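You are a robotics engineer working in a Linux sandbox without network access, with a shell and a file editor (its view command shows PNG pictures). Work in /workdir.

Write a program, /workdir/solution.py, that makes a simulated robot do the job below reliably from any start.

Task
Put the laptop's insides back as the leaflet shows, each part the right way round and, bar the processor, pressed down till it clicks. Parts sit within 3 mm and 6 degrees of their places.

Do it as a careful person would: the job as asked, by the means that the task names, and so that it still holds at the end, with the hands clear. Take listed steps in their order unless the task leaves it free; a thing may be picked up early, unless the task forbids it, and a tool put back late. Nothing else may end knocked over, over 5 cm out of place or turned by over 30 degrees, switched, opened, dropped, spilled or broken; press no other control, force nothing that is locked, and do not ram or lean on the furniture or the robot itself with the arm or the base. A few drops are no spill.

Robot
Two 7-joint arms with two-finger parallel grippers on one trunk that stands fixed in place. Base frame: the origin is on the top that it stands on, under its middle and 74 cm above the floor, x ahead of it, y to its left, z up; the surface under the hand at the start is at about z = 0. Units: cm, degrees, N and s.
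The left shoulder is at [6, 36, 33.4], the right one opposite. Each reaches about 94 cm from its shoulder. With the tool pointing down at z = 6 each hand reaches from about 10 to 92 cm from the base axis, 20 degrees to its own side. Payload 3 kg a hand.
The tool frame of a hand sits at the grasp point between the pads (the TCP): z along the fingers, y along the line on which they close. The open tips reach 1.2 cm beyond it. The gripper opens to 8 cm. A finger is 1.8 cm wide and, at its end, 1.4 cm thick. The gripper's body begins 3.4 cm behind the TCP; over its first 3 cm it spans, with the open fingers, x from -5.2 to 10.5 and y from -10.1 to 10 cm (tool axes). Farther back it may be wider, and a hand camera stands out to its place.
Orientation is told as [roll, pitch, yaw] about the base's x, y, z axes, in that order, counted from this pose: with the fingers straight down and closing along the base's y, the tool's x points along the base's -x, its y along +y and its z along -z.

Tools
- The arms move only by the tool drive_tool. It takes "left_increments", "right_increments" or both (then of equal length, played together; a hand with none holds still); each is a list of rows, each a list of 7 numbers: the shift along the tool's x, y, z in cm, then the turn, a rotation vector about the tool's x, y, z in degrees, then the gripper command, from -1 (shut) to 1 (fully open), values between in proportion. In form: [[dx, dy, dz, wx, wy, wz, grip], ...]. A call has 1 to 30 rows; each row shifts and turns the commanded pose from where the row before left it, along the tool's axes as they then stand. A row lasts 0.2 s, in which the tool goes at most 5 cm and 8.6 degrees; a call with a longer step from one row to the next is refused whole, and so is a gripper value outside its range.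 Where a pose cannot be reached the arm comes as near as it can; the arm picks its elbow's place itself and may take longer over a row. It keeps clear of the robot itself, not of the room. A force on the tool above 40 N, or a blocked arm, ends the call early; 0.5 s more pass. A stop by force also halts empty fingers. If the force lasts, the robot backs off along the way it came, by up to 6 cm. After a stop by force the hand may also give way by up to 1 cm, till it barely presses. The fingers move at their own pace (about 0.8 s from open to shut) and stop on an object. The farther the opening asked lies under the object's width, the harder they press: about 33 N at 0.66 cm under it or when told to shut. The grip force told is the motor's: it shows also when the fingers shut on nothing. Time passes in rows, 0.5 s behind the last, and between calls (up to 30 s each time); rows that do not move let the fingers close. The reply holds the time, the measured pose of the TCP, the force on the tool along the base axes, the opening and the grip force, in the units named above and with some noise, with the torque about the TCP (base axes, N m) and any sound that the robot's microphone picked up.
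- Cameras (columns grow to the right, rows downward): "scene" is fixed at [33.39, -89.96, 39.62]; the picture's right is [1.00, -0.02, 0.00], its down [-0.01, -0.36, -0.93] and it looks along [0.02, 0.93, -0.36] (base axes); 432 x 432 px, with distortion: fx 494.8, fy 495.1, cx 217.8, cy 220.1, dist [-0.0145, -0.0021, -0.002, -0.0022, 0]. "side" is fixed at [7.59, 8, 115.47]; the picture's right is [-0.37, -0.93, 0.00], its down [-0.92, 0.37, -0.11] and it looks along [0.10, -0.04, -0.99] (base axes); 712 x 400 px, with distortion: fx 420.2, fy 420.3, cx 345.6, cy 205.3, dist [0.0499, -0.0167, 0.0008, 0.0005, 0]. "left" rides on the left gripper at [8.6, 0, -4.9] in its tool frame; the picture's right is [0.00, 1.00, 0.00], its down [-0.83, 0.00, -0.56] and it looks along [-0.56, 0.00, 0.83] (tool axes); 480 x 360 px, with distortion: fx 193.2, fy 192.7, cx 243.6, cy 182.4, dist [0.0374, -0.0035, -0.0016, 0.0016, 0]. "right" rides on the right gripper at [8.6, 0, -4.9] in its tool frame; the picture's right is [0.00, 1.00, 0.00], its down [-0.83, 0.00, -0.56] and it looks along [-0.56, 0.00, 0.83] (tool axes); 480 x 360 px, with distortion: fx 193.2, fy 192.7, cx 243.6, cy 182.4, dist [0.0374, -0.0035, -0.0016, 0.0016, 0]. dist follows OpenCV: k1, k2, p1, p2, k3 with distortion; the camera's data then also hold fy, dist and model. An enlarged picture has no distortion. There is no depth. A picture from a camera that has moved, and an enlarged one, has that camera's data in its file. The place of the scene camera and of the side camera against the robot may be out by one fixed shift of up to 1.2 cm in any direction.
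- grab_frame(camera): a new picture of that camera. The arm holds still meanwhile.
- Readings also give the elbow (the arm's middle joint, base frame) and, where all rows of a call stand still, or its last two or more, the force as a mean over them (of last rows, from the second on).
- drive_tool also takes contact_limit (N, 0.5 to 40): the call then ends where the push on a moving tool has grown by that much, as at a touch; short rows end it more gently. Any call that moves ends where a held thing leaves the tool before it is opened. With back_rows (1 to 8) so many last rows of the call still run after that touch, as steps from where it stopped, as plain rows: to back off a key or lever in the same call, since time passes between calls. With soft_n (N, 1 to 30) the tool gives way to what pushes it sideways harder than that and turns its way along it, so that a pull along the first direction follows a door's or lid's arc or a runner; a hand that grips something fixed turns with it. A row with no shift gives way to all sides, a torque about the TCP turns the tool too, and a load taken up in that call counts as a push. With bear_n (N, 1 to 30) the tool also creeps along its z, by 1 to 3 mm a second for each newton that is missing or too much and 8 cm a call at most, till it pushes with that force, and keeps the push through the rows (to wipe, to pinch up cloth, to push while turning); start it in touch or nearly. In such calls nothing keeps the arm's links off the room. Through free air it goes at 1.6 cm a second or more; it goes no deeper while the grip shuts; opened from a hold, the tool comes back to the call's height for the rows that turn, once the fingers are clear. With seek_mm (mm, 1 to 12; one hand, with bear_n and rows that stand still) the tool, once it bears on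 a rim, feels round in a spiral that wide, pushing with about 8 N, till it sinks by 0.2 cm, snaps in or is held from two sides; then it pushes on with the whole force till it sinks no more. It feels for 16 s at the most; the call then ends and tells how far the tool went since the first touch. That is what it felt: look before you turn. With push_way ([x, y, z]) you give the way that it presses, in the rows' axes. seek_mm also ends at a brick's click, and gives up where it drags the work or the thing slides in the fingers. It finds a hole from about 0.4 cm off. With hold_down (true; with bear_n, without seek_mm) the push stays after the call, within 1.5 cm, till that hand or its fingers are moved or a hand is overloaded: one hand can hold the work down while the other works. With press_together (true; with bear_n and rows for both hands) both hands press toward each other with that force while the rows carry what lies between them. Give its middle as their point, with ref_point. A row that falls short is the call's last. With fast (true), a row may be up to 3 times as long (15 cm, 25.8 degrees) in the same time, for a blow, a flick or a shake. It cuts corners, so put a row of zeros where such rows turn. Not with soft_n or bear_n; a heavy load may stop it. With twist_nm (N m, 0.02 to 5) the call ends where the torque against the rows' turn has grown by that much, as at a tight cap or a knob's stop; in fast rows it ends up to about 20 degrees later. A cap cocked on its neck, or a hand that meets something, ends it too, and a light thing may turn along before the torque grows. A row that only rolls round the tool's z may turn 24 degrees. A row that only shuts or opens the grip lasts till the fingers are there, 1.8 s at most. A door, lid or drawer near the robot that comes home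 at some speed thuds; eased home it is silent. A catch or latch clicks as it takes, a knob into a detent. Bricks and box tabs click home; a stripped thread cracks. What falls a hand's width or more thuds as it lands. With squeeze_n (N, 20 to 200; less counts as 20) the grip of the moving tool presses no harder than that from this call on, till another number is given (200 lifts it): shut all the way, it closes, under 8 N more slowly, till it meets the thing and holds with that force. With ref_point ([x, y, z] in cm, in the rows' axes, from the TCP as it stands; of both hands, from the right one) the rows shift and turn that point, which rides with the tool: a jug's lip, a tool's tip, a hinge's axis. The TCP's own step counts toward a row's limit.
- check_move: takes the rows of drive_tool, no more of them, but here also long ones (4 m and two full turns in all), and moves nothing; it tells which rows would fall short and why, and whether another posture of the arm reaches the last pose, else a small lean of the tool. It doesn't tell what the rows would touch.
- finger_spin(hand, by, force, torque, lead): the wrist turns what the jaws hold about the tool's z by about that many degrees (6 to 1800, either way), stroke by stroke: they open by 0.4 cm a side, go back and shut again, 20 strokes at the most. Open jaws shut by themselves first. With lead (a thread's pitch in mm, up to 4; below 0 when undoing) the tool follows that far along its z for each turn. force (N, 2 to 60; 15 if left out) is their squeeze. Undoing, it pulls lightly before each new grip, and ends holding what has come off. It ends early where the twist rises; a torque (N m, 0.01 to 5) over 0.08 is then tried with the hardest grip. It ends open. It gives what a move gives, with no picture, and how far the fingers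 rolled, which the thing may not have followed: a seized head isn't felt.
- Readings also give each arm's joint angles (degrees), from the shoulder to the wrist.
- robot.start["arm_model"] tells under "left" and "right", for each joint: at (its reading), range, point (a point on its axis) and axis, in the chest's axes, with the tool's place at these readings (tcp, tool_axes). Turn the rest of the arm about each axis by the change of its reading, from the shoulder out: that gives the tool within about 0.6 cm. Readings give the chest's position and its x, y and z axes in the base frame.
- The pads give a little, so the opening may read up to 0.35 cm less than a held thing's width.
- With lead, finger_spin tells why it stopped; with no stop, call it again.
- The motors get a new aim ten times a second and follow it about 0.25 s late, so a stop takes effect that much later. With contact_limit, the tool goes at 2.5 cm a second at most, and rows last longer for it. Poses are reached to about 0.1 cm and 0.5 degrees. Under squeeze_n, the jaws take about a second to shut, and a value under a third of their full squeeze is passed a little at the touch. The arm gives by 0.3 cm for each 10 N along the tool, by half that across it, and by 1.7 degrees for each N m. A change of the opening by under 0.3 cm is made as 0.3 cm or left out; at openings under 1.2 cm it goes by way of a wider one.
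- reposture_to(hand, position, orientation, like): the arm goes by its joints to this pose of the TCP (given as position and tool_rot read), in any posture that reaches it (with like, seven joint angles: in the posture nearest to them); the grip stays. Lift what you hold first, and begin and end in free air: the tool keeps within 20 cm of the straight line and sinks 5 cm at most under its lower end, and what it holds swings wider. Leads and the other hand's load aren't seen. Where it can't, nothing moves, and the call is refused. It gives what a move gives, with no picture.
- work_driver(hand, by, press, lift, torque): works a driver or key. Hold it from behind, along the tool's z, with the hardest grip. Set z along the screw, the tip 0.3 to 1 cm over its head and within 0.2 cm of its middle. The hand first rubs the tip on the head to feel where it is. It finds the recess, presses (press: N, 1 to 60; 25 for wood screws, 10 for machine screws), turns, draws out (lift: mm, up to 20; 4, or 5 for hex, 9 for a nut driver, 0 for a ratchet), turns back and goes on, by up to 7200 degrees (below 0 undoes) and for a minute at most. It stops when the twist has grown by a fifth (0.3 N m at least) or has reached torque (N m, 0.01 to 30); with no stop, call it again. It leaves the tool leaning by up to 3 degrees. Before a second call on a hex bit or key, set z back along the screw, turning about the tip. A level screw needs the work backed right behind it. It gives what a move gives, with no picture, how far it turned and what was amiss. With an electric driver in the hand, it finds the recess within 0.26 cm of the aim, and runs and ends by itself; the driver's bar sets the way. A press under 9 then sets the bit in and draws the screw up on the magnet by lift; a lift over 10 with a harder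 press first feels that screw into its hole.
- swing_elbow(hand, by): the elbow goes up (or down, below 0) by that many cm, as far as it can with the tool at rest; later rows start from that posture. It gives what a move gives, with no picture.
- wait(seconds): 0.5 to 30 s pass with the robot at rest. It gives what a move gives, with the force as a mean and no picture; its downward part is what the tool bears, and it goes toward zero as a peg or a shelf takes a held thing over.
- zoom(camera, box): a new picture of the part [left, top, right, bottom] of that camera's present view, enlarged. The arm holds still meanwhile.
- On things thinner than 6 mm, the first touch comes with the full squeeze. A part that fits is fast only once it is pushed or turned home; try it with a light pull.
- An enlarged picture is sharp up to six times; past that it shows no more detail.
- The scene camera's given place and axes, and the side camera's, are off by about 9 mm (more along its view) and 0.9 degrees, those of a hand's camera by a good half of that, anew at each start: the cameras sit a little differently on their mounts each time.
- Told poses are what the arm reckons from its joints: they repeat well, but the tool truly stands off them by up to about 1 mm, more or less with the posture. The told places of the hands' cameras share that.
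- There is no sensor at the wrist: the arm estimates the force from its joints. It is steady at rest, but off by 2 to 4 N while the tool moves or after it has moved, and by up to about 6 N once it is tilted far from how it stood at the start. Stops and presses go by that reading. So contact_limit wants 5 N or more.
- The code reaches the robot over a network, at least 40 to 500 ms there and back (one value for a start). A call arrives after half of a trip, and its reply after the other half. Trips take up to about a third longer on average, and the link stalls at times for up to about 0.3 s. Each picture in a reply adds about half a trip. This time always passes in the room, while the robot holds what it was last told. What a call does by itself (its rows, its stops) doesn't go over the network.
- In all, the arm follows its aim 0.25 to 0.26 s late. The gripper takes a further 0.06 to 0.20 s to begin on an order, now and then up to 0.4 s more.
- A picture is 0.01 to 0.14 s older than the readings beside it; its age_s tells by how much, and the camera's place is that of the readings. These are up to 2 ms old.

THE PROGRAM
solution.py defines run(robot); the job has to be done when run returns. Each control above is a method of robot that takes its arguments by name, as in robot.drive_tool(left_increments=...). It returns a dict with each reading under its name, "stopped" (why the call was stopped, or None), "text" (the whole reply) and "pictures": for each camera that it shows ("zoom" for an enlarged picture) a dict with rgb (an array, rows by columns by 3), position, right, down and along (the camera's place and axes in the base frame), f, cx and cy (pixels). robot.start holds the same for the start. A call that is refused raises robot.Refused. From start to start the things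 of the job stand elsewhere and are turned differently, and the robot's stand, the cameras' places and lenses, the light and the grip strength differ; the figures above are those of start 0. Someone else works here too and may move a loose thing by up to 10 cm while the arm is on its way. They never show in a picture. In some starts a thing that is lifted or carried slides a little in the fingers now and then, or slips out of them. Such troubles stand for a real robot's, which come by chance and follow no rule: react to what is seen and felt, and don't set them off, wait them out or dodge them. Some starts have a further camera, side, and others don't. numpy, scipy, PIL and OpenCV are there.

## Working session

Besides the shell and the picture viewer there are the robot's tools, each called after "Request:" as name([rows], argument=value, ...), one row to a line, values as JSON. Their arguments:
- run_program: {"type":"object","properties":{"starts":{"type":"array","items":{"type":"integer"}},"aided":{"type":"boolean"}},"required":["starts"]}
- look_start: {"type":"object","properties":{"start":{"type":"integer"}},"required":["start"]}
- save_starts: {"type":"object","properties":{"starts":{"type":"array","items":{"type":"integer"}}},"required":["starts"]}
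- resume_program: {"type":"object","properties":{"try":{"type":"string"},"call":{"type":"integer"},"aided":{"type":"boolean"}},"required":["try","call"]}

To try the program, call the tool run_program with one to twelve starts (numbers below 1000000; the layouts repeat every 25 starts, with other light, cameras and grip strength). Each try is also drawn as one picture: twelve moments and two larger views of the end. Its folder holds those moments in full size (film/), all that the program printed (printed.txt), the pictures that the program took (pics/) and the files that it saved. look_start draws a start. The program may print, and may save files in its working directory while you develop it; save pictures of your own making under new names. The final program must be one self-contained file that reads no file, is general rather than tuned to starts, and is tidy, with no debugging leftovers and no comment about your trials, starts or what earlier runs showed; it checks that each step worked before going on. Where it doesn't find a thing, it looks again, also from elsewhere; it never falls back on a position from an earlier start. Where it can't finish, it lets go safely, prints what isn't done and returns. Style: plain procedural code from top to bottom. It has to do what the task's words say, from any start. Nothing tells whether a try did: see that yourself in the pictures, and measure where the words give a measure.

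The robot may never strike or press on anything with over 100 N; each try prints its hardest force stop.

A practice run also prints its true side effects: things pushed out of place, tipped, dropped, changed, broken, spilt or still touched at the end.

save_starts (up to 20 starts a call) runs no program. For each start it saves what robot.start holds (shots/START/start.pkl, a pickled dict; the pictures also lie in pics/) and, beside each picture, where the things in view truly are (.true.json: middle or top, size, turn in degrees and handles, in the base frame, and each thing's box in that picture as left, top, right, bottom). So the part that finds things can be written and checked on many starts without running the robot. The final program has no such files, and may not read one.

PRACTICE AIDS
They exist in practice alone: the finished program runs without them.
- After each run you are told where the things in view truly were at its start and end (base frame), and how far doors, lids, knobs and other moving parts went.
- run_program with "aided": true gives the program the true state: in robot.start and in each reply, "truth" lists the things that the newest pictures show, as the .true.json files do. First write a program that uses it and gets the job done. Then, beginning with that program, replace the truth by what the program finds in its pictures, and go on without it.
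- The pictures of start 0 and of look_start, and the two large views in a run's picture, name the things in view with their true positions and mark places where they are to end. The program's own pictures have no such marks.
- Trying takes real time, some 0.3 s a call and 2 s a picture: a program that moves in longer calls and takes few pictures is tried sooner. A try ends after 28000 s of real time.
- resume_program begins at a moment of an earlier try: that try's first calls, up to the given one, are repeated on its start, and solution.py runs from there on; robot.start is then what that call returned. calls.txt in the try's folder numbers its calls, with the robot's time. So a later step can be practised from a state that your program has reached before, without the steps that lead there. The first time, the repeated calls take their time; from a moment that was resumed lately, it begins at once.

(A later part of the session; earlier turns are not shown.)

Request:
run_program(starts=[533,558,515,519,520,518,510,522,524,516])

```text
start 533: the program ran to its end; ended at 4871 s after 2680 calls; force stops 6, the hardest at 40 N; side effects: none; picture: runs/041_start533/film.png
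truly, at the start (base frame, cm): processor middle [34.5, -11.6, 1.1], turned 153.0 degrees; main board middle [55.4, 32.3, 1.4], turned 122.0 degrees; cooling fan middle [18.1, 6.5, 0.6], turned -82.0 degrees; hard drive middle [20.3, 28.9, 0.9], turned 62.0 degrees; flat battery middle [47.4, -29.0, 1.3], turned -90.0 degrees; speaker middle [38.9, -22.5, 1.4], turned -90.0 degrees; speaker middle [38.9, -26.3, 1.1], turned -96.0 degrees; lid hinge middle [23.2, -14.5, 1.2], turned 156.0 degrees; lid hinge middle [58.5, -36.3, 0.6], turned -117.0 degrees; power jack middle [49.5, 16.7, 0.6], turned -178.0 degrees; port board middle [38.6, -32.0, 0.7], turned -90.0 degrees; memory stick middle [24.5, -25.3, 1.0], turned -90.0 degrees; memory stick middle [24.6, -34.8, 1.0], turned -92.0 degrees; radio card middle [31.4, -30.0, 1.0], turned -90.0 degrees; coin cell middle [36.5, -41.8, 0.4], turned -97.0 degrees; heat sink middle [40.6, 30.1, 1.2], turned 84.0 degrees
truly, at the end (base frame, cm): processor middle [42.8, 2.3, 2.3], turned -90.0 degrees; main board middle [41.2, -2.5, 2.4], turned -90.0 degrees; cooling fan middle [38.4, 11.2, 1.9], turned -90.0 degrees; hard drive middle [30.1, 7.1, 1.8], turned -90.0 degrees; flat battery middle [30.1, -5.5, 1.8], turned -90.0 degrees; speaker middle [29.6, -15.3, 1.9], turned -90.0 degrees; speaker middle [29.6, 13.3, 1.9], turned -90.0 degrees; lid hinge middle [45.8, 11.6, 2.0], turned 90.0 degrees; lid hinge middle [45.8, -14.2, 2.0], turned -90.0 degrees; power jack middle [42.0, -15.6, 2.0], turned -90.0 degrees; port board middle [37.2, -15.0, 1.9], turned -89.0 degrees; memory stick middle [38.4, -7.1, 2.3], turned -90.0 degrees; memory stick middle [44.0, -7.1, 2.3], turned -90.0 degrees; radio card middle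 [37.7, 3.5, 2.3], turned -90.0 degrees; coin cell middle [37.6, -1.3, 2.3], turned 51.0 degrees; heat sink middle [42.8, 6.4, 2.5], turned -90.0 degrees
All parts are in place.

start 558: the program ran to its end; ended at 4435 s after 2237 calls; force stops 3, the hardest at 40 N; side effects: none; picture: runs/041_start558/film.png
truly, at the start (base frame, cm): processor middle [34.5, -11.6, 1.1], turned 153.0 degrees; main board middle [55.4, 32.3, 1.4], turned 122.0 degrees; cooling fan middle [18.1, 6.5, 0.6], turned -82.0 degrees; hard drive middle [20.3, 29.0, 0.9], turned 62.0 degrees; flat battery middle [47.4, -29.0, 1.3], turned -90.0 degrees; speaker middle [38.9, -22.5, 1.4], turned -90.0 degrees; speaker middle [38.9, -26.3, 1.1], turned -96.0 degrees; lid hinge middle [23.2, -14.5, 1.2], turned 156.0 degrees; lid hinge middle [58.5, -36.2, 0.6], turned -117.0 degrees; power jack middle [49.5, 16.7, 0.6], turned -178.0 degrees; port board middle [38.6, -32.0, 0.7], turned -90.0 degrees; memory stick middle [24.5, -25.3, 1.0], turned -90.0 degrees; memory stick middle [24.7, -34.8, 1.0], turned -92.0 degrees; radio card middle [31.4, -30.0, 1.0], turned -90.0 degrees; coin cell middle [36.5, -41.8, 0.4], turned -97.0 degrees; heat sink middle [40.5, 30.1, 1.2], turned 84.0 degrees
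truly, at the end (base frame, cm): processor middle [42.8, 2.3, 2.3], turned -91.0 degrees; main board middle [41.2, -2.5, 2.4], turned -90.0 degrees; cooling fan middle [38.4, 11.2, 1.9], turned -90.0 degrees; hard drive middle [30.1, 7.1, 1.8], turned -90.0 degrees; flat battery middle [30.1, -5.5, 1.8], turned -90.0 degrees; speaker middle [29.6, 13.3, 1.9], turned -90.0 degrees; speaker middle [29.6, -15.3, 1.9], turned -90.0 degrees; lid hinge middle [45.8, -14.2, 2.0], turned -90.0 degrees; power jack middle [42.0, -15.6, 2.0], turned -90.0 degrees; port board middle [37.2, -15.0, 1.9], turned -90.0 degrees; memory stick middle [38.4, -7.1, 2.3], turned -90.0 degrees; memory stick middle [44.0, -7.1, 2.3], turned -90.0 degrees; radio card middle [37.7, 3.5, 2.3], turned -90.0 degrees; coin cell middle [37.6, -1.3, 2.3], turned -87.0 degrees; heat sink middle [42.8, 6.5, 2.5], turned -91.0 degrees; battery cell middle [25.9, -61.7, 1.5], turned 90.0 degrees
All parts are in place.

start 515: the program ran to its end; ended at 3342 s after 1897 calls; force stops 4, the hardest at 40 N; side effects: none; picture: runs/041_start515/film.png
truly, at the start (base frame, cm): processor middle [34.5, -4.7, 1.1], turned -131.0 degrees; main board middle [45.5, 40.5, 1.7], turned -56.0 degrees; cooling fan middle [22.4, 28.0, 1.2], turned -71.0 degrees; hard drive middle [20.2, 13.2, 0.4], turned -98.0 degrees; flat battery middle [53.0, -32.3, 0.9], turned -149.0 degrees; speaker middle [38.9, -17.5, 1.4], turned -90.0 degrees; speaker middle [40.2, -20.9, 0.8], turned -92.0 degrees; lid hinge middle [50.9, -22.1, 0.8], turned -87.0 degrees; lid hinge middle [9.3, -20.6, 0.6], turned 16.0 degrees; power jack middle [30.8, 39.8, 0.8], turned -77.0 degrees; port board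 middle [38.1, -28.0, 1.2], turned -116.0 degrees; memory stick middle [24.6, -20.0, 1.0], turned -90.0 degrees; memory stick middle [24.6, -30.2, 1.0], turned -90.0 degrees; radio card middle [31.4, -25.0, 1.0], turned -90.0 degrees; coin cell middle [32.8, -35.6, 0.4], turned -82.0 degrees; heat sink middle [24.0, 40.7, 1.3], turned -67.0 degrees
truly, at the end (base frame, cm): processor middle [42.7, 7.3, 2.3], turned -90.0 degrees; main board middle [41.2, 2.5, 2.4], turned -90.0 degrees; cooling fan middle [38.4, 16.2, 1.9], turned -90.0 degrees; hard drive middle [30.1, 12.1, 1.8], turned -90.0 degrees; flat battery middle [30.1, -0.5, 1.8], turned -90.0 degrees; speaker middle [29.6, 18.3, 1.9], turned -90.0 degrees; speaker middle [29.6, -10.3, 1.9], turned -90.0 degrees; lid hinge middle [45.8, 16.6, 2.0], turned -90.0 degrees; lid hinge middle [45.8, -9.2, 2.0], turned -90.0 degrees; power jack middle [42.0, -10.6, 2.0], turned -90.0 degrees; port board middle [37.2, -10.0, 1.9], turned -90.0 degrees; memory stick middle [44.0, -2.1, 2.3], turned -90.0 degrees; memory stick middle [38.4, -2.1, 2.3], turned -90.0 degrees; radio card middle [37.7, 8.5, 2.3], turned -90.0 degrees; coin cell middle [37.6, 3.7, 2.3], turned -32.0 degrees; heat sink middle [42.7, 11.4, 2.5], turned -89.0 degrees
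All parts are in place.

start 519: the program ran to its end; ended at 3990 s after 2625 calls; force stops 4, the hardest at 40 N; side effects: none; picture: runs/041_start519/film.png
truly, at the start (base frame, cm): processor middle [40.3, -0.9, 1.1], turned 61.0 degrees; main board middle [21.9, 22.7, 2.0], turned -107.0 degrees; cooling fan middle [19.5, 4.7, 0.6], turned -34.0 degrees; hard drive middle [44.3, 27.0, 1.2], turned -23.0 degrees; flat battery middle [12.5, -13.1, 0.5], turned 110.0 degrees; speaker middle [38.9, -17.5, 1.4], turned -90.0 degrees; speaker middle [38.4, -20.9, 1.0], turned -96.0 degrees; lid hinge middle [36.1, -43.2, 0.6], turned 116.0 degrees; lid hinge middle [45.8, -33.1, 0.8], turned 47.0 degrees; power jack middle [20.9, 49.3, 0.6], turned -10.0 degrees; port board middle [38.7, -27.0, 1.0], turned -72.0 degrees; memory stick middle [24.6, -20.0, 1.0], turned -90.0 degrees; memory stick middle [24.6, -30.2, 1.0], turned -90.0 degrees; radio card middle [31.4, -25.0, 1.0], turned -90.0 degrees; coin cell middle [35.3, -36.5, 0.4], turned -103.0 degrees; heat sink middle [35.1, 31.7, 1.4], turned -90.0 degrees
truly, at the end (base frame, cm): processor middle [42.8, 7.3, 2.3], turned -89.0 degrees; main board middle [41.1, 2.5, 2.4], turned -90.0 degrees; cooling fan middle [38.4, 16.2, 1.9], turned -90.0 degrees; hard drive middle [30.1, 12.1, 1.8], turned -90.0 degrees; flat battery middle [30.1, -0.5, 1.8], turned -90.0 degrees; speaker middle [29.6, 18.3, 1.9], turned -90.0 degrees; speaker middle [29.6, -10.3, 1.9], turned -90.0 degrees; lid hinge middle [45.8, -9.2, 2.0], turned 90.0 degrees; lid hinge middle [45.8, 16.6, 2.0], turned 90.0 degrees; power jack middle [42.0, -10.6, 2.0], turned -90.0 degrees; port board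 middle [37.2, -10.0, 1.9], turned -90.0 degrees; memory stick middle [44.0, -2.1, 2.3], turned -90.0 degrees; memory stick middle [38.4, -2.1, 2.3], turned -90.0 degrees; radio card middle [37.7, 8.5, 2.3], turned -90.0 degrees; coin cell middle [37.5, 3.7, 2.3], turned 51.0 degrees; heat sink middle [42.8, 11.5, 2.5], turned -90.0 degrees
All parts are in place.

start 520: the program ran to its end; ended at 5444 s after 3187 calls; force stops 4, the hardest at 40 N; side effects: none; picture: runs/041_start520/film.png
truly, at the start (base frame, cm): processor middle [34.1, -17.0, 1.1], turned -78.0 degrees; main board middle [45.9, 13.5, 1.7], turned -90.0 degrees; cooling fan middle [34.3, 32.8, 0.6], turned -64.0 degrees; hard drive middle [22.4, 27.8, 0.6], turned -10.0 degrees; flat battery middle [56.1, -46.5, 0.6], turned -58.0 degrees; speaker middle [37.8, -37.6, 1.4], turned -90.0 degrees; speaker middle [40.8, -41.1, 0.8], turned -89.0 degrees; lid hinge middle [11.2, -54.9, 0.6], turned 11.0 degrees; lid hinge middle [27.8, -46.4, 0.8], turned 55.0 degrees; power jack middle [50.0, -2.6, 0.6], turned 32.0 degrees; port board middle [31.4, -51.5, 1.3], turned -90.0 degrees; memory stick middle [24.6, -40.0, 1.0], turned -90.0 degrees; memory stick middle [24.6, -50.2, 1.0], turned -90.0 degrees; radio card middle [33.1, -44.9, 0.8], turned -85.0 degrees; coin cell middle [42.9, -55.3, 0.4], turned -114.0 degrees; heat sink middle [21.7, -3.0, 1.5], turned 26.0 degrees
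truly, at the end (base frame, cm): processor middle [42.7, -12.7, 2.3], turned -90.0 degrees; main board middle [41.2, -17.5, 2.4], turned -90.0 degrees; cooling fan middle [38.4, -3.8, 1.9], turned -90.0 degrees; hard drive middle [22.4, 27.8, 0.6], turned -10.0 degrees; flat battery middle [56.1, -46.5, 0.6], turned -58.0 degrees; speaker middle [37.8, -37.6, 1.4], turned -90.0 degrees; speaker middle [47.9, -55.9, 0.8], turned -91.0 degrees; lid hinge middle [45.5, -29.1, 2.1], turned -90.0 degrees; lid hinge middle [45.8, -3.4, 2.0], turned 90.0 degrees; power jack middle [50.0, -2.6, 0.6], turned 32.0 degrees; port board middle [31.4, -51.5, 1.3], turned -90.0 degrees; memory stick middle [44.1, -22.1, 2.3], turned -90.0 degrees; memory stick middle [38.5, -22.1, 2.3], turned -90.0 degrees; radio card middle [37.7, -11.5, 2.3], turned -90.0 degrees; coin cell middle [37.6, -16.3, 2.3], turned -64.0 degrees; heat sink middle [42.8, -8.5, 2.5], turned -90.0 degrees
CRASH

start 518: the program ran to its end; ended at 1558 s after 976 calls; force stops 0; side effects: none; picture: runs/041_start518/film.png
truly, at the start (base frame, cm): processor middle [28.5, -24.4, 0.9], turned 5.0 degrees; main board middle [50.4, 27.2, 1.7], turned 170.0 degrees; cooling fan middle [30.4, 21.9, 1.1], turned -107.0 degrees; hard drive middle [14.1, 0.1, 0.4], turned 24.0 degrees; flat battery middle [9.7, -16.6, 0.5], turned -82.0 degrees; speaker middle [38.9, -27.5, 1.4], turned -90.0 degrees; speaker middle [38.9, -32.7, 1.4], turned -90.0 degrees; lid hinge middle [64.5, -28.4, 0.6], turned 18.0 degrees; lid hinge middle [26.4, -51.6, 0.6], turned -156.0 degrees; power jack middle [15.9, 12.0, 0.6], turned 161.0 degrees; port board middle [31.4, -41.5, 1.3], turned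 -90.0 degrees; memory stick middle [24.6, -30.0, 1.0], turned -90.0 degrees; memory stick middle [24.6, -40.2, 1.0], turned -90.0 degrees; radio card middle [31.4, -34.7, 1.0], turned -85.0 degrees; coin cell middle [39.1, -38.9, 1.0], turned -90.0 degrees; heat sink middle [40.7, 43.0, 0.9], turned 161.0 degrees
truly, at the end (base frame, cm): processor middle [42.7, -2.7, 2.3], turned -90.0 degrees; main board middle [41.2, -7.5, 2.4], turned -90.0 degrees; cooling fan middle [38.4, 6.2, 1.9], turned -90.0 degrees; hard drive middle [30.1, 2.1, 1.8], turned -90.0 degrees; flat battery middle [30.1, -10.5, 1.8], turned -90.0 degrees; speaker middle [29.6, -20.3, 1.9], turned -90.0 degrees; speaker middle [29.6, 8.3, 1.9], turned -90.0 degrees; lid hinge middle [45.8, -19.2, 2.0], turned -90.0 degrees; lid hinge middle [45.8, 6.6, 2.0], turned -90.0 degrees; power jack middle [42.0, -20.6, 2.0], turned -91.0 degrees; port board middle [37.2, -20.0, 1.9], turned -90.0 degrees; memory stick middle [38.5, -12.1, 2.3], turned -90.0 degrees; memory stick middle [44.1, -12.1, 2.3], turned -90.0 degrees; radio card middle [37.7, -1.5, 2.3], turned -90.0 degrees; coin cell middle [37.6, -6.3, 2.3], turned -69.0 degrees; heat sink middle [42.8, 1.5, 2.5], turned -91.0 degrees
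All parts are in place.

start 510: the program ran to its end; ended at 1262 s after 909 calls; force stops 2, the hardest at 40 N; side effects: none; picture: runs/041_start510/film.png
truly, at the start (base frame, cm): processor middle [18.0, -5.2, 0.2], turned 147.0 degrees; main board middle [47.9, 42.7, 1.5], turned 10.0 degrees; cooling fan middle [15.6, 19.6, 0.6], turned 45.0 degrees; hard drive middle [30.8, 35.1, 1.0], turned 103.0 degrees; flat battery middle [52.6, -29.2, 1.0], turned -74.0 degrees; speaker middle [39.3, -19.1, 1.1], turned -84.0 degrees; speaker middle [40.3, -22.7, 1.4], turned -91.0 degrees; lid hinge middle [3.0, -12.5, 0.6], turned 122.0 degrees; lid hinge middle [28.8, -14.7, 1.2], turned 81.0 degrees; power jack middle [31.3, 22.3, 0.9], turned 82.0 degrees; port board middle [31.4, -31.5, 1.3], turned -90.0 degrees; memory stick middle [24.6, -20.0, 1.0], turned -90.0 degrees; memory stick middle [24.6, -30.2, 1.0], turned -90.0 degrees; radio card middle [31.4, -23.9, 1.0], turned -92.0 degrees; coin cell middle [39.5, -36.0, 0.4], turned -105.0 degrees; heat sink middle [18.0, 6.7, 1.2], turned 8.0 degrees
truly, at the end (base frame, cm): processor middle [42.8, 7.3, 2.3], turned -90.0 degrees; main board middle [41.2, 2.5, 2.4], turned -90.0 degrees; cooling fan middle [38.4, 16.2, 1.9], turned -90.0 degrees; hard drive middle [30.1, 12.1, 1.8], turned -90.0 degrees; flat battery middle [30.1, -0.5, 1.8], turned -90.0 degrees; speaker middle [29.6, -10.3, 1.9], turned -90.0 degrees; speaker middle [29.6, 18.3, 1.9], turned -90.0 degrees; lid hinge middle [45.8, -9.2, 2.0], turned -90.0 degrees; lid hinge middle [45.8, 16.6, 2.0], turned 90.0 degrees; power jack middle [42.0, -10.6, 2.0], turned -90.0 degrees; port board middle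 [37.2, -10.0, 1.9], turned -90.0 degrees; memory stick middle [38.4, -2.1, 2.3], turned -90.0 degrees; memory stick middle [44.0, -2.1, 2.3], turned -90.0 degrees; radio card middle [37.7, 8.5, 2.3], turned -90.0 degrees; coin cell middle [37.6, 3.7, 2.3], turned -145.0 degrees; heat sink middle [42.8, 11.4, 2.5], turned -91.0 degrees
All parts are in place.

start 522: the program ran to its end; ended at 2183 s after 1516 calls; force stops 0; side effects: none; picture: runs/041_start522/film.png
truly, at the start (base frame, cm): processor middle [19.5, -11.6, 0.2], turned 2.0 degrees; main board middle [51.6, 20.1, 1.6], turned -128.0 degrees; cooling fan middle [9.7, -8.9, 0.6], turned 63.0 degrees; hard drive middle [29.3, 19.1, 1.1], turned 30.0 degrees; flat battery middle [52.9, -54.3, 0.6], turned -149.0 degrees; speaker middle [39.3, -37.5, 1.4], turned -92.0 degrees; speaker middle [40.5, -44.2, 0.8], turned -90.0 degrees; lid hinge middle [55.7, -41.1, 0.6], turned 119.0 degrees; lid hinge middle [28.6, -40.8, 0.8], turned 111.0 degrees; power jack middle [51.8, -7.2, 0.6], turned 162.0 degrees; port board middle [31.8, -51.5, 1.3], turned -86.0 degrees; memory stick middle [24.6, -40.0, 1.0], turned -90.0 degrees; memory stick middle [24.6, -50.2, 1.0], turned -90.0 degrees; radio card middle [31.4, -45.0, 1.0], turned -90.0 degrees; coin cell middle [27.6, -56.5, 0.4], turned -111.0 degrees; heat sink middle [13.0, 18.9, 0.9], turned 138.0 degrees
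truly, at the end (base frame, cm): processor middle [42.7, -12.7, 2.3], turned -89.0 degrees; main board middle [41.2, -17.5, 2.4], turned -90.0 degrees; cooling fan middle [38.4, -3.8, 1.9], turned -90.0 degrees; hard drive middle [29.3, 19.1, 1.1], turned 30.0 degrees; flat battery middle [52.9, -54.3, 0.6], turned -149.0 degrees; speaker middle [39.3, -37.5, 1.4], turned -92.0 degrees; speaker middle [20.0, -0.1, 0.6], turned 0.0 degrees; lid hinge middle [45.8, -3.4, 2.0], turned 90.0 degrees; lid hinge middle [28.6, -40.8, 0.8], turned 111.0 degrees; power jack middle [51.8, -7.2, 0.6], turned 162.0 degrees; port board middle [31.8, -51.5, 1.3], turned -86.0 degrees; memory stick middle [44.1, -22.1, 2.3], turned -90.0 degrees; memory stick middle [38.5, -22.1, 2.3], turned -90.0 degrees; radio card middle [37.6, -11.5, 2.3], turned -90.0 degrees; coin cell middle [37.6, -16.3, 2.3], turned 90.0 degrees; heat sink middle [42.8, -8.5, 2.5], turned -91.0 degrees
Stopped: the lid hinge was not found
Not done: lid hinge, port board, power jack, speaker, speaker, flat battery, hard drive

start 524: the program ran to its end; ended at 1487 s after 1057 calls; force stops 2, the hardest at 40 N; side effects: none; picture: runs/041_start524/film.png
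truly, at the start (base frame, cm): processor middle [31.0, -32.7, 1.1], turned 77.0 degrees; main board middle [48.6, 25.3, 1.4], turned 89.0 degrees; cooling fan middle [30.7, 7.8, 1.1], turned 83.0 degrees; hard drive middle [19.1, 22.9, 0.5], turned 165.0 degrees; flat battery middle [47.1, -52.1, 1.2], turned -20.0 degrees; speaker middle [38.9, -37.5, 1.4], turned -90.0 degrees; speaker middle [39.6, -41.1, 1.1], turned -98.0 degrees; lid hinge middle [8.9, -46.9, 0.6], turned 102.0 degrees; lid hinge middle [16.7, -47.5, 0.6], turned 35.0 degrees; power jack middle [58.1, 11.3, 0.6], turned -49.0 degrees; port board middle [31.4, -51.5, 1.3], turned -90.0 degrees; memory stick middle [24.6, -40.0, 1.0], turned -90.0 degrees; memory stick middle [24.6, -50.2, 1.0], turned -90.0 degrees; radio card middle [31.3, -44.2, 1.0], turned -90.0 degrees; coin cell middle [34.6, -56.5, 0.4], turned -113.0 degrees; heat sink middle [22.9, -8.5, 0.9], turned 93.0 degrees
truly, at the end (base frame, cm): processor middle [42.7, -12.7, 2.3], turned -89.0 degrees; main board middle [41.2, -17.5, 2.4], turned -90.0 degrees; cooling fan middle [38.4, -3.8, 1.9], turned -90.0 degrees; hard drive middle [30.1, -7.9, 1.8], turned -90.0 degrees; flat battery middle [30.1, -20.5, 1.8], turned -90.0 degrees; speaker middle [29.6, -1.7, 1.9], turned -90.0 degrees; speaker middle [29.6, -30.3, 1.9], turned 90.0 degrees; lid hinge middle [45.8, -3.4, 2.0], turned -90.0 degrees; lid hinge middle [45.8, -29.2, 2.0], turned 90.0 degrees; power jack middle [42.0, -30.6, 2.0], turned -90.0 degrees; port board middle [37.2, -30.0, 1.9], turned -90.0 degrees; memory stick middle [44.1, -22.1, 2.3], turned -90.0 degrees; memory stick middle [38.5, -22.1, 2.3], turned -90.0 degrees; radio card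 middle [37.6, -11.5, 2.3], turned -90.0 degrees; coin cell middle [37.6, -16.3, 2.3], turned -72.0 degrees; heat sink middle [42.7, -8.5, 2.5], turned -90.0 degrees
All parts are in place.

start 516: the program ran to its end; ended at 1001 s after 643 calls; force stops 7, the hardest at 44 N; side effects: none; picture: runs/041_start516/film.png
truly, at the start (base frame, cm): processor middle [41.6, -30.8, 1.0], turned -103.0 degrees; main board middle [39.2, 27.9, 1.4], turned 110.0 degrees; cooling fan middle [19.0, -2.4, 0.6], turned 61.0 degrees; hard drive middle [23.0, 14.8, 1.1], turned 172.0 degrees; flat battery middle [51.8, -51.8, 1.1], turned -2.0 degrees; speaker middle [38.9, -37.5, 1.4], turned -90.0 degrees; speaker middle [38.5, -41.1, 0.8], turned -92.0 degrees; lid hinge middle [51.3, -26.4, 0.6], turned 73.0 degrees; lid hinge middle [15.3, -60.8, 0.6], turned -104.0 degrees; power jack middle [13.2, 22.4, 0.6], turned 62.0 degrees; port board middle [31.4, -51.5, 1.3], turned -90.0 degrees; memory stick middle [24.6, -40.0, 1.0], turned -90.0 degrees; memory stick middle [36.8, -50.0, 0.8], turned -88.0 degrees; radio card middle [31.4, -45.0, 1.0], turned -90.0 degrees; coin cell middle [29.3, -56.1, 0.4], turned -111.0 degrees; heat sink middle [17.9, -11.5, 1.2], turned -18.0 degrees
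truly, at the end (base frame, cm): processor middle [41.5, -31.0, 1.1], turned -112.0 degrees; main board middle [39.2, 27.9, 1.4], turned 110.0 degrees; cooling fan middle [19.0, -2.4, 0.6], turned 61.0 degrees; hard drive middle [23.0, 14.8, 1.1], turned 172.0 degrees; flat battery middle [51.8, -51.8, 1.1], turned -2.0 degrees; speaker middle [38.9, -37.5, 1.4], turned -90.0 degrees; speaker middle [38.5, -41.1, 0.8], turned -92.0 degrees; lid hinge middle [51.3, -26.4, 0.6], turned 73.0 degrees; lid hinge middle [15.3, -60.8, 0.6], turned -104.0 degrees; power jack middle [13.2, 22.4, 0.6], turned 62.0 degrees; port board middle [31.4, -51.5, 1.3], turned -90.0 degrees; memory stick middle [24.6, -40.0, 1.0], turned -90.0 degrees; memory stick middle [36.8, -50.0, 0.8], turned -88.0 degrees; radio card middle [31.4, -45.0, 1.0], turned -90.0 degrees; coin cell middle [29.3, -56.1, 0.4], turned -111.0 degrees; heat sink middle [17.9, -11.5, 1.2], turned -18.0 degrees
CRASH
```

```bash
cd /workdir; tail -40 runs/041_start516/log.txt | cut -c1-260; cat runs/041_start516/printed.txt | tail -20
```

```text
     [17.08  5.71  2.46][ 2 -2 14] [17.06  5.72  2.41][ 1 -3 25] [17.07  5.74  2.41][-12 -11  26] [17.14  5.95  2.43][-13  -8  28] [17.22  6.13  2.43][-13 -10  30] [17.28  6.2   2.41][-14  -5  24] [17.32  6.3   2.41][-14  -7  25] [17.47  6.37  2.43][-15  -4  2
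   stroked [506 773s] [0.43 0.43]
  sunken [515 780s] 3 [14.89  5.26] yaw 69
  stroke [515 780s] right step [ 0.77 -0.21] tip [17.14  5.66  1.24] yaw -90 pitch -8 cost 5.4
   touch [515 780s] right [ 41.97 -33.     2.47] yaw -90 tilt 8
   touched [519 788s] [ 0.08 -0.    0.01] [1.3, -0.7, 0.9]
     [16.96  5.72  2.44][ 5  0 16] [16.98  5.72  2.45][-10   2  22] [17.19  5.67  2.44][-13   5  20] [17.3   5.62  2.44][-15   2  27] [17.4   5.61  2.42][-16   3  28] [17.53  5.56  2.42][-16   3  27] [17.6   5.55  2.41][-16   5  26] [17.79  5.5   2.31][-6  4 2
   stroked [546 840s] [ 0.67 -0.18]
  sunken [555 847s] 3 [14.86  5.23] yaw 69
  stroke [555 847s] right step [ 0.77 -0.21] tip [17.11  5.63  1.24] yaw 90 pitch 8 cost 5.5
   touch [555 847s] right [ 41.94 -32.97   2.47] yaw 90 tilt 8
   touched [559 855s] [ 0.03  0.02 -0.  ] [1.3, -1.4, 2.0]
     [16.93  5.66  2.43][ 3 -2 14] [16.94  5.66  2.41][-10   0  26] [17.1   5.62  2.41][-15   5  26] [17.18  5.6   2.41][-18   4  26] [17.27  5.54  2.41][-17   4  26] [17.33  5.53  2.41][-19   4  29] [17.42  5.49  2.41][-19   3  29] [17.55  5.41  2.41][-15   6
   stroked [590 917s] [ 0.59 -0.16]
  sunken [599 923s] 3 [14.9   5.12] yaw 69
  stroke [599 923s] right step [ 0.77 -0.21] tip [17.15  5.52  1.24] yaw -90 pitch -8 cost 6.2
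   touch [599 923s] right [ 41.84 -33.01   2.47] yaw -90 tilt 8
   touched [603 932s] [-0.04  0.04  0.03] [0.8, -1.3, 1.8]
     [16.95  5.5   2.46][-1 -3 14] [16.94  5.51  2.43][-9  1 22] [17.16  5.45  2.42][-17   4  25] [17.21  5.44  2.43][-17   4  25] [17.26  5.44  2.42][-18   3  28] [17.42  5.37  2.4 ][-18   3  27] [17.44  5.34  2.4 ][-18   5  27] [17.61  5.32  2.41][-16   4  2
   stroked [634 994s] [ 0.67 -0.18]
  sunken [643 1000s] 3 [14.92  5.04] yaw 69
Traceback (most recent call last):
  File "solution.py", line 2227, in _
    try: f(robot)
         ~^^^^^^^
  File "solution.py", line 2135, in run
    free_processor(ROOM.parts[1], views)
    ~~~~~~~~~~~~~~^^^^^^^^^^^^^^^^^^^^^^
  File "solution.py", line 2011, in free_processor
    caught = is_caught(part) if watch_sunken(part) else is_found_caught(part, [])
                                ~~~~~~~~~~~~^^^^^^
  File "solution.py", line 2167, in <lambda>
    globals()[name]=lambda *a,**k: g(f,*a,**k)
                                   ~^^^^^^^^^^
  File "solution.py", line 2261, in _
    if len(TRACK)>11 and np.linalg.norm(TRACK[-1]-TRACK[-11])<0.3: raise RuntimeError('dev: no progress')
                                                                   ^^^^^^^^^^^^^^^^^^^^^^^^^^^^^^^^^^^^^^
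RuntimeError: dev: no progress

end [643 1000s] cpu 88
CRASH
```

```bash
cd /workdir && wc -l runs/041_start52[02]/log.txt; cat src/x_log.py; cat src/k_job.py
```

```text
  595 runs/041_start520/log.txt
  328 runs/041_start522/log.txt
  923 total
import pickle, time as _time, traceback, builtins
_log=open('log.txt','w')
def log(*a): _log.write(' '.join(map(str,a))+'\n'); _log.flush()
def print(*a): log(*a); builtins.print(*a)
np.set_printoptions(precision=2,suppress=True,linewidth=170)
def pack(v): return dict(rgb=np.uint8(v.rgb),told=v.told,hand=v.hand,f=v.f,centre=v.centre,tool=v.hiding[0][1],w=v.w,mount=MOUNT[v.hand].copy(),wb=WHITE_BALANCE[v.hand].copy())
LIMIT=[6500]; NCALL=[0]; KEPT=[]; LAST=[]; TRUTH={}
def at(): return '[%d %.0fs]'%(NCALL[0],ROBOT.now['time_s'])
def pp(p): return None if p is None else '%s yaw %.0f tilt %.0f'%(p[:3,3],heading_of(p@DOWN)[0],tilt_of(p))
def wrap(name):
    def deco(g):
        f=globals()[name]
        globals()[name]=lambda *a,**k: g(f,*a,**k)
    return deco
@wrap('call')
def _(f,control,**a):
    if ROBOT.now['time_s']>LIMIT[0]: raise RuntimeError('dev time limit')
    r=f(control,**a); NCALL[0]+=1
    for l in r['text'].splitlines():
        if l.startswith('heard'): log('     HEARD',at(),control,l)
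    if control=='check_move' and 'every row is in reach' not in r['text']: log('     check',r['text'].split('(')[-1][:110])
    if r.get('stopped') and 'force on the tool changed' not in r['stopped']: log('     STOPPED',at(),control,r['stopped'][:150])
    return r
@wrap('picture_of')
def _(f,h,*a):
    v=f(h,*a); v.w=ROBOT.now[h+'_grip_width']; LAST.append(v); del LAST[:-30]; return v
def keep(tag,name,pose,views):
    KEPT.append((tag,name,NCALL[0],pose,[pack(v) for v in views]))
    with open('kept.pkl','ab') as fh: pickle.dump(KEPT.pop(),fh)
_init=Trouble.__init__
def _ti(self,*a): _init(self,*a); log('   TROUBLE',at(),str(a[0])[:200])
Trouble.__init__=_ti
@wrap('stretch')
def _(f,h,m): log('     stretch',at(),h,ROBOT.now[h+'_joint angles']); f(h,m)
@wrap('calibrate')
def _(f,h,r): v=f(h,r); log('calib',at(),h,pp(ROOM.case[h]),WHITE_BALANCE[h]); keep('case',h,ROOM.case[h],v); return v
@wrap('recognise')
def _(f,parts,views,together=False):
    t=_time.process_time(); f(parts,views,together)
    if not together: keep('survey','',None,views)
    log('   recognise',at(),len(views),'views cpu %.0f'%(_time.process_time()-t),*['\n      %s %s'%(p.name,pp(None if p.pose is None else p.pose@shift(*p.kind.middle))) for p in parts] if not together else [pp(parts[0].pose)])
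@wrap('examine')
def _(f,p):
    q=p.pose; r=f(p); keep('examine',p.name,p.pose if r else q,LAST[-2:])
    log('  examine',at(),p.name,ROBOT.busy,r,r and pp(p.pose@shift(*p.kind.middle)),r and 'ev %.2f'%credit(p.kind,p.pose,LAST[-2:]), difference(p.pose,nearest_seat(ROBOT.busy,p)) if r and gap(p.pose,nearest_seat(ROBOT.busy,p))[0]<2 else ''); return r
@wrap('install')
def _(f,p): log(p.name.upper(),at()); LIMIT[0]=min(8000,ROBOT.now['time_s']+1500); f(p)
@wrap('go_above')
def _(f,p,pl):
    g=pl.grip; log('  plan',at(),p.name,pl.hand,'SEAT' if pl.to_seat else 'ASIDE '+pp(pl.goal),'w %.2f'%g.width,g.frame[:3,3],'pitch',g.pitch,'depth %.2f drop %.2f spread %.1f cost %.1f'%(pl.depth,pl.drop,g.spread,pl.cost)); f(p,pl)
@wrap('check_hold')
def _(f,h,p,g):
    a=p.in_hand
    try: f(h,p,g)
    finally:
        keep('hold',p.name,tool_pose(h)@p.in_hand,LAST[-1:])
        log('   hold',at(),'w %.2f'%ROBOT.now[h+'_grip_width'],p.in_hand[:3,3]-a[:3,3],rotation_of(p.in_hand@inverse(a)),'%.2f'%edge_score(p.kind.body,tool_pose(h)@p.in_hand,LAST[-1:]))
SEAT=[None]
@wrap('seat_as_seen')
def _(f,h,p,s): r=f(h,p,s); SEAT[0]=r; keep('seat',p.name,r@inverse(s)@base_pose(h,p),LAST[-1:]); log('   seat',difference(r,s)); return r
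@wrap('release')
def _(f,h,*a):
    L=ROBOT.held[h]; g=SEAT[0] if L.plan.to_seat and SEAT[0] is not None else L.plan.goal
    log('   release',at(),difference(tool_pose(h)@L.part.in_hand,g),ROBOT.now[h+'_force']); f(h,*a)
@wrap('bear_down')
def _(f,h,n): a=tool_pose(h); f(h,n); log('   bear',at(),n,difference(tool_pose(h),a)[:3],ROBOT.now[h+'_force'])
@wrap('inspect')
def _(f):
    f(); keep('inspect','',None,LAST[-4:])
    for p in ROOM.parts: log('inspect',p.name,p.seated,difference(p.pose,nearest_seat(ROBOT.busy,p)))
@wrap('run')
def _(f,robot):
    try: f(robot)
    except Exception: log(traceback.format_exc()); builtins.print('CRASH')
    log('end',at(),'cpu %.0f'%_time.process_time())
@wrap('touch')
def _(f,h,t,*a): log('   touch',at(),h,pp(t@DOWN)); f(h,t,*a); log('   touched',at(),difference(tool_pose(h),t)[:3],ROBOT.now[h+'_force'])
@wrap('plan_to_slide')
def _(f,p,m): r=f(p,m); log('  slideplan',at(),p.name,r and (r.hand,r.step[:3,3])); return r
def cc(p): return None if p is None else '%s yaw %.0f'%(apply(inverse(ROOM.frame),p[:3,3])[:2],heading_of(p@DOWN)[0]%180)
@wrap('sunken_pose')
def _(f,v,m,r,c):
    p=f(v,m,r,c); log('  sunken',at(),len(v),cc(p))
    if c<0.1: keep('sunken','processor',p,v)
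    return p
@wrap('stroke')
def _(f,pl):
    y,l=heading_of(pl.tool); log('  stroke',at(),pl.hand,'step',(pl.step@ROOM.frame[:3,:3])[:2],'tip',apply(inverse(ROOM.frame),pl.tool[:3,3]+TIP*pl.tool[:3,2]),'yaw %.0f pitch %.0f cost %.1f'%(y,l[1],pl.cost))
    PUSH.clear(); r=f(pl); log('     '+' '.join(PUSH[::max(1,len(PUSH)//8)])); log('   stroked',at(),(r@ROOM.frame[:3,:3])[:2]); return r
PUSH=[]
@wrap('press_with')
def _(f,h,p,*a):
    r=f(h,p,*a); PUSH.append('%s%s'%(apply(inverse(ROOM.frame),tool_pose(h)[:3,3]),(ROBOT.now[h+'_force']@ROOM.frame[:3,:3]).round().astype(int))); return r
@wrap('find_leaflet')
def _(f):
    p=f(); keep('leaflet','',p,LAST[-2:]); log('leaflet',at(),cc(p),p is not None and edge_score(shape(LEAFLET),p,LAST[-2:],0.15)); return p
@wrap('draw_out')
def _(f,h,l): a=tool_pose(h); f(h,l); log('   draw_out',at(),difference(tool_pose(h),a),ROBOT.now[h+'_force'])
@wrap('close_in')
def _(f,h,g,w,d):
    f(h,g,w,d)
    if len(d)==2 and abs(d[0]-d[1]-0.2)<1e-6: log('     hop',at(),difference(tool_pose(h),g)[:3])
TRACK=[]
@wrap('watch_sunken')
def _(f,p):
    r=f(p); TRACK.append(p.pose[:2,3].copy())
    if len(TRACK)>11 and np.linalg.norm(TRACK[-1]-TRACK[-11])<0.3: raise RuntimeError('dev: no progress')
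    return r
# ---------------------------------------------------------------- the job

def is_in_seat(part, height):
    """Whether the part is in its place, the right way round, and stands no more than that above it."""
    step = difference(part.pose, nearest_seat(ROBOT.busy, part))
    turned = 0 if part.name == "coin cell" else abs(step[5])
    lean = np.radians(tilt_of(part.pose)) * part.kind.size / 4
    return np.linalg.norm(step[:2]) < 0.24 and turned < 5 and step[2] + lean < height


def move(part, to_seat):
    """Brings the part to its seat, if that is asked for and can be done, or else to open ground. Tells whether it moved."""
    maps = height_maps(part)
    grips = ways_to_pick(part, maps)
    for _ in range(8):
        plan = plan_to_seat(part, grips, maps) if to_seat else None
        if plan is None or plan.cost > 7:
            plan = cheapest([plan, plan_aside(part, grips, maps)])
        if plan is None:
            return False
        part.tried.append((plan.hand, part.pose @ tool_on(plan.grip, plan.depth)))
        try:
            go_above(part, plan)
        except Trouble:
            continue
        pick_up(part, plan)
        put_down(part, plan)
        return True
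    return False


def loose_parts(without):
    return [part for part in ROOM.parts if not part.seated and part.pose is not None and part is not without]


def in_the_way(part):
    """The loose parts that lie on this part or on its seat."""
    seat = raised(nearest_seat(ROBOT.busy, part), -2)
    poses = [part.pose] + [shift(x, y) @ seat for x in (-0.6, 0.6) for y in (-0.6, 0.6)]
    return [other for other in loose_parts(part) if any(lies_over(other, part.kind.body, pose) for pose in poses)]


def set_aside(parts):
    """Takes the first of these parts that can be moved to open ground. Tells whether there was one."""
    return any(examine(other) and move(other, False) for other in parts)


def neighbours(part):
    def distance(other):
        return np.linalg.norm(apply(other.pose, other.kind.points)[:, None] - apply(part.pose, part.kind.points), axis=2).min()

    return sorted((other for other in loose_parts(part) if distance(other) < 4), key=distance)


def work_on(part):
    """Takes one step toward having the part in place. Tells whether it is."""
    if part.name == "processor" and is_in_seat(part, 0.16):
        return True
    if part.name != "processor" and is_in_seat(part, 0.7 if part.name == "heat sink" else 0.45) and part.presses < 2:
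        part.presses += 1
        part.pose = nearest_seat(ROBOT.busy, part)
        press_home(part)
        return part.clicked
    part.presses = 0
    if not (set_aside(in_the_way(part)) or move(part, True) or set_aside(neighbours(part)) or slide(part)):
        part.kind.refuted.append(middle_of(part))
        raise Trouble(f"there is no way to grip the {part.name}")
    return False


def make_fast():
    """When a part was heard to spring from its catch, presses all the seated parts down again."""
    if ROBOT.popped:
        for part in ROOM.parts:
            if part.seated and part.name != "processor":
                press_home(part)
        ROBOT.popped = False


def install(part):
    reason = "it does not go home"
    for _ in tries(30):
        locate(part)
        try:
            make_fast()
            if work_on(part):
                part.seated, part.pose = True, nearest_seat(ROBOT.busy, part)
                make_fast()
                return
        except Trouble as trouble:
            reason = trouble
            let_go(ROBOT.busy)
    raise Trouble(f"the {part.name} is not in place; the last hitch was that {reason}")


def inspect():
    """Looks over the filled case, and marks the parts that are not as they should be."""
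    views = [view for x in (-9, 9) for view in views_of(apply(ROOM.frame, [x, 0, 2]), 22, 26, (-0.3, 0.3))]
    for part in ROOM.parts:
        if part.name != "processor":
            others = [(other.kind.body, other.pose) for other in ROOM.parts if other is not part and other.name != "main board"]
            seen = [Record(**{**vars(view), "hiding": view.hiding + others}) for view in views]
            part.doubt = doubt_about(part.pose, part.pose, np.array([0.15, 0.15, 0.15, 2, 2, 2]))
            part.pose = fit(part.kind.body, part.pose, seen, part.doubt, (0.4, 0.25, 0.15))
            part.seated = evidence(part.kind.body, part.pose, seen) > 0.2 and is_in_seat(part, 0.3)


def run(robot):
    ROBOT.api, ROBOT.now = robot, robot.start
    ROOM.parts = [new_part(kind, seat) for kind in KINDS for seat in kind.seats]
    try:
        rough = find_case()
        furnish(rough)
        views = calibrate("right", rough)
        views += calibrate("left", ROOM.case["right"])
        furnish(nudged(ROOM.case["left"], difference(ROOM.case["right"], ROOM.case["left"]) / 2), find_leaflet())
        survey(0)
        free_processor(ROOM.parts[1], views)
        for _ in range(2):
            for part in ROOM.parts:
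                if not part.seated:
                    install(part)
            inspect()
            if all(part.seated for part in ROOM.parts):
                break
    except Trouble as trouble:
        print("Stopped:", trouble)
    for hand in HANDS:
        try:
            let_go(hand)
            park(hand)
        except Trouble as trouble:
            print("Stopped:", trouble)
    missing = [part.name for part in ROOM.parts if not part.seated]
    print("Not done: " + ", ".join(missing) if missing else "All parts are in place.")
```

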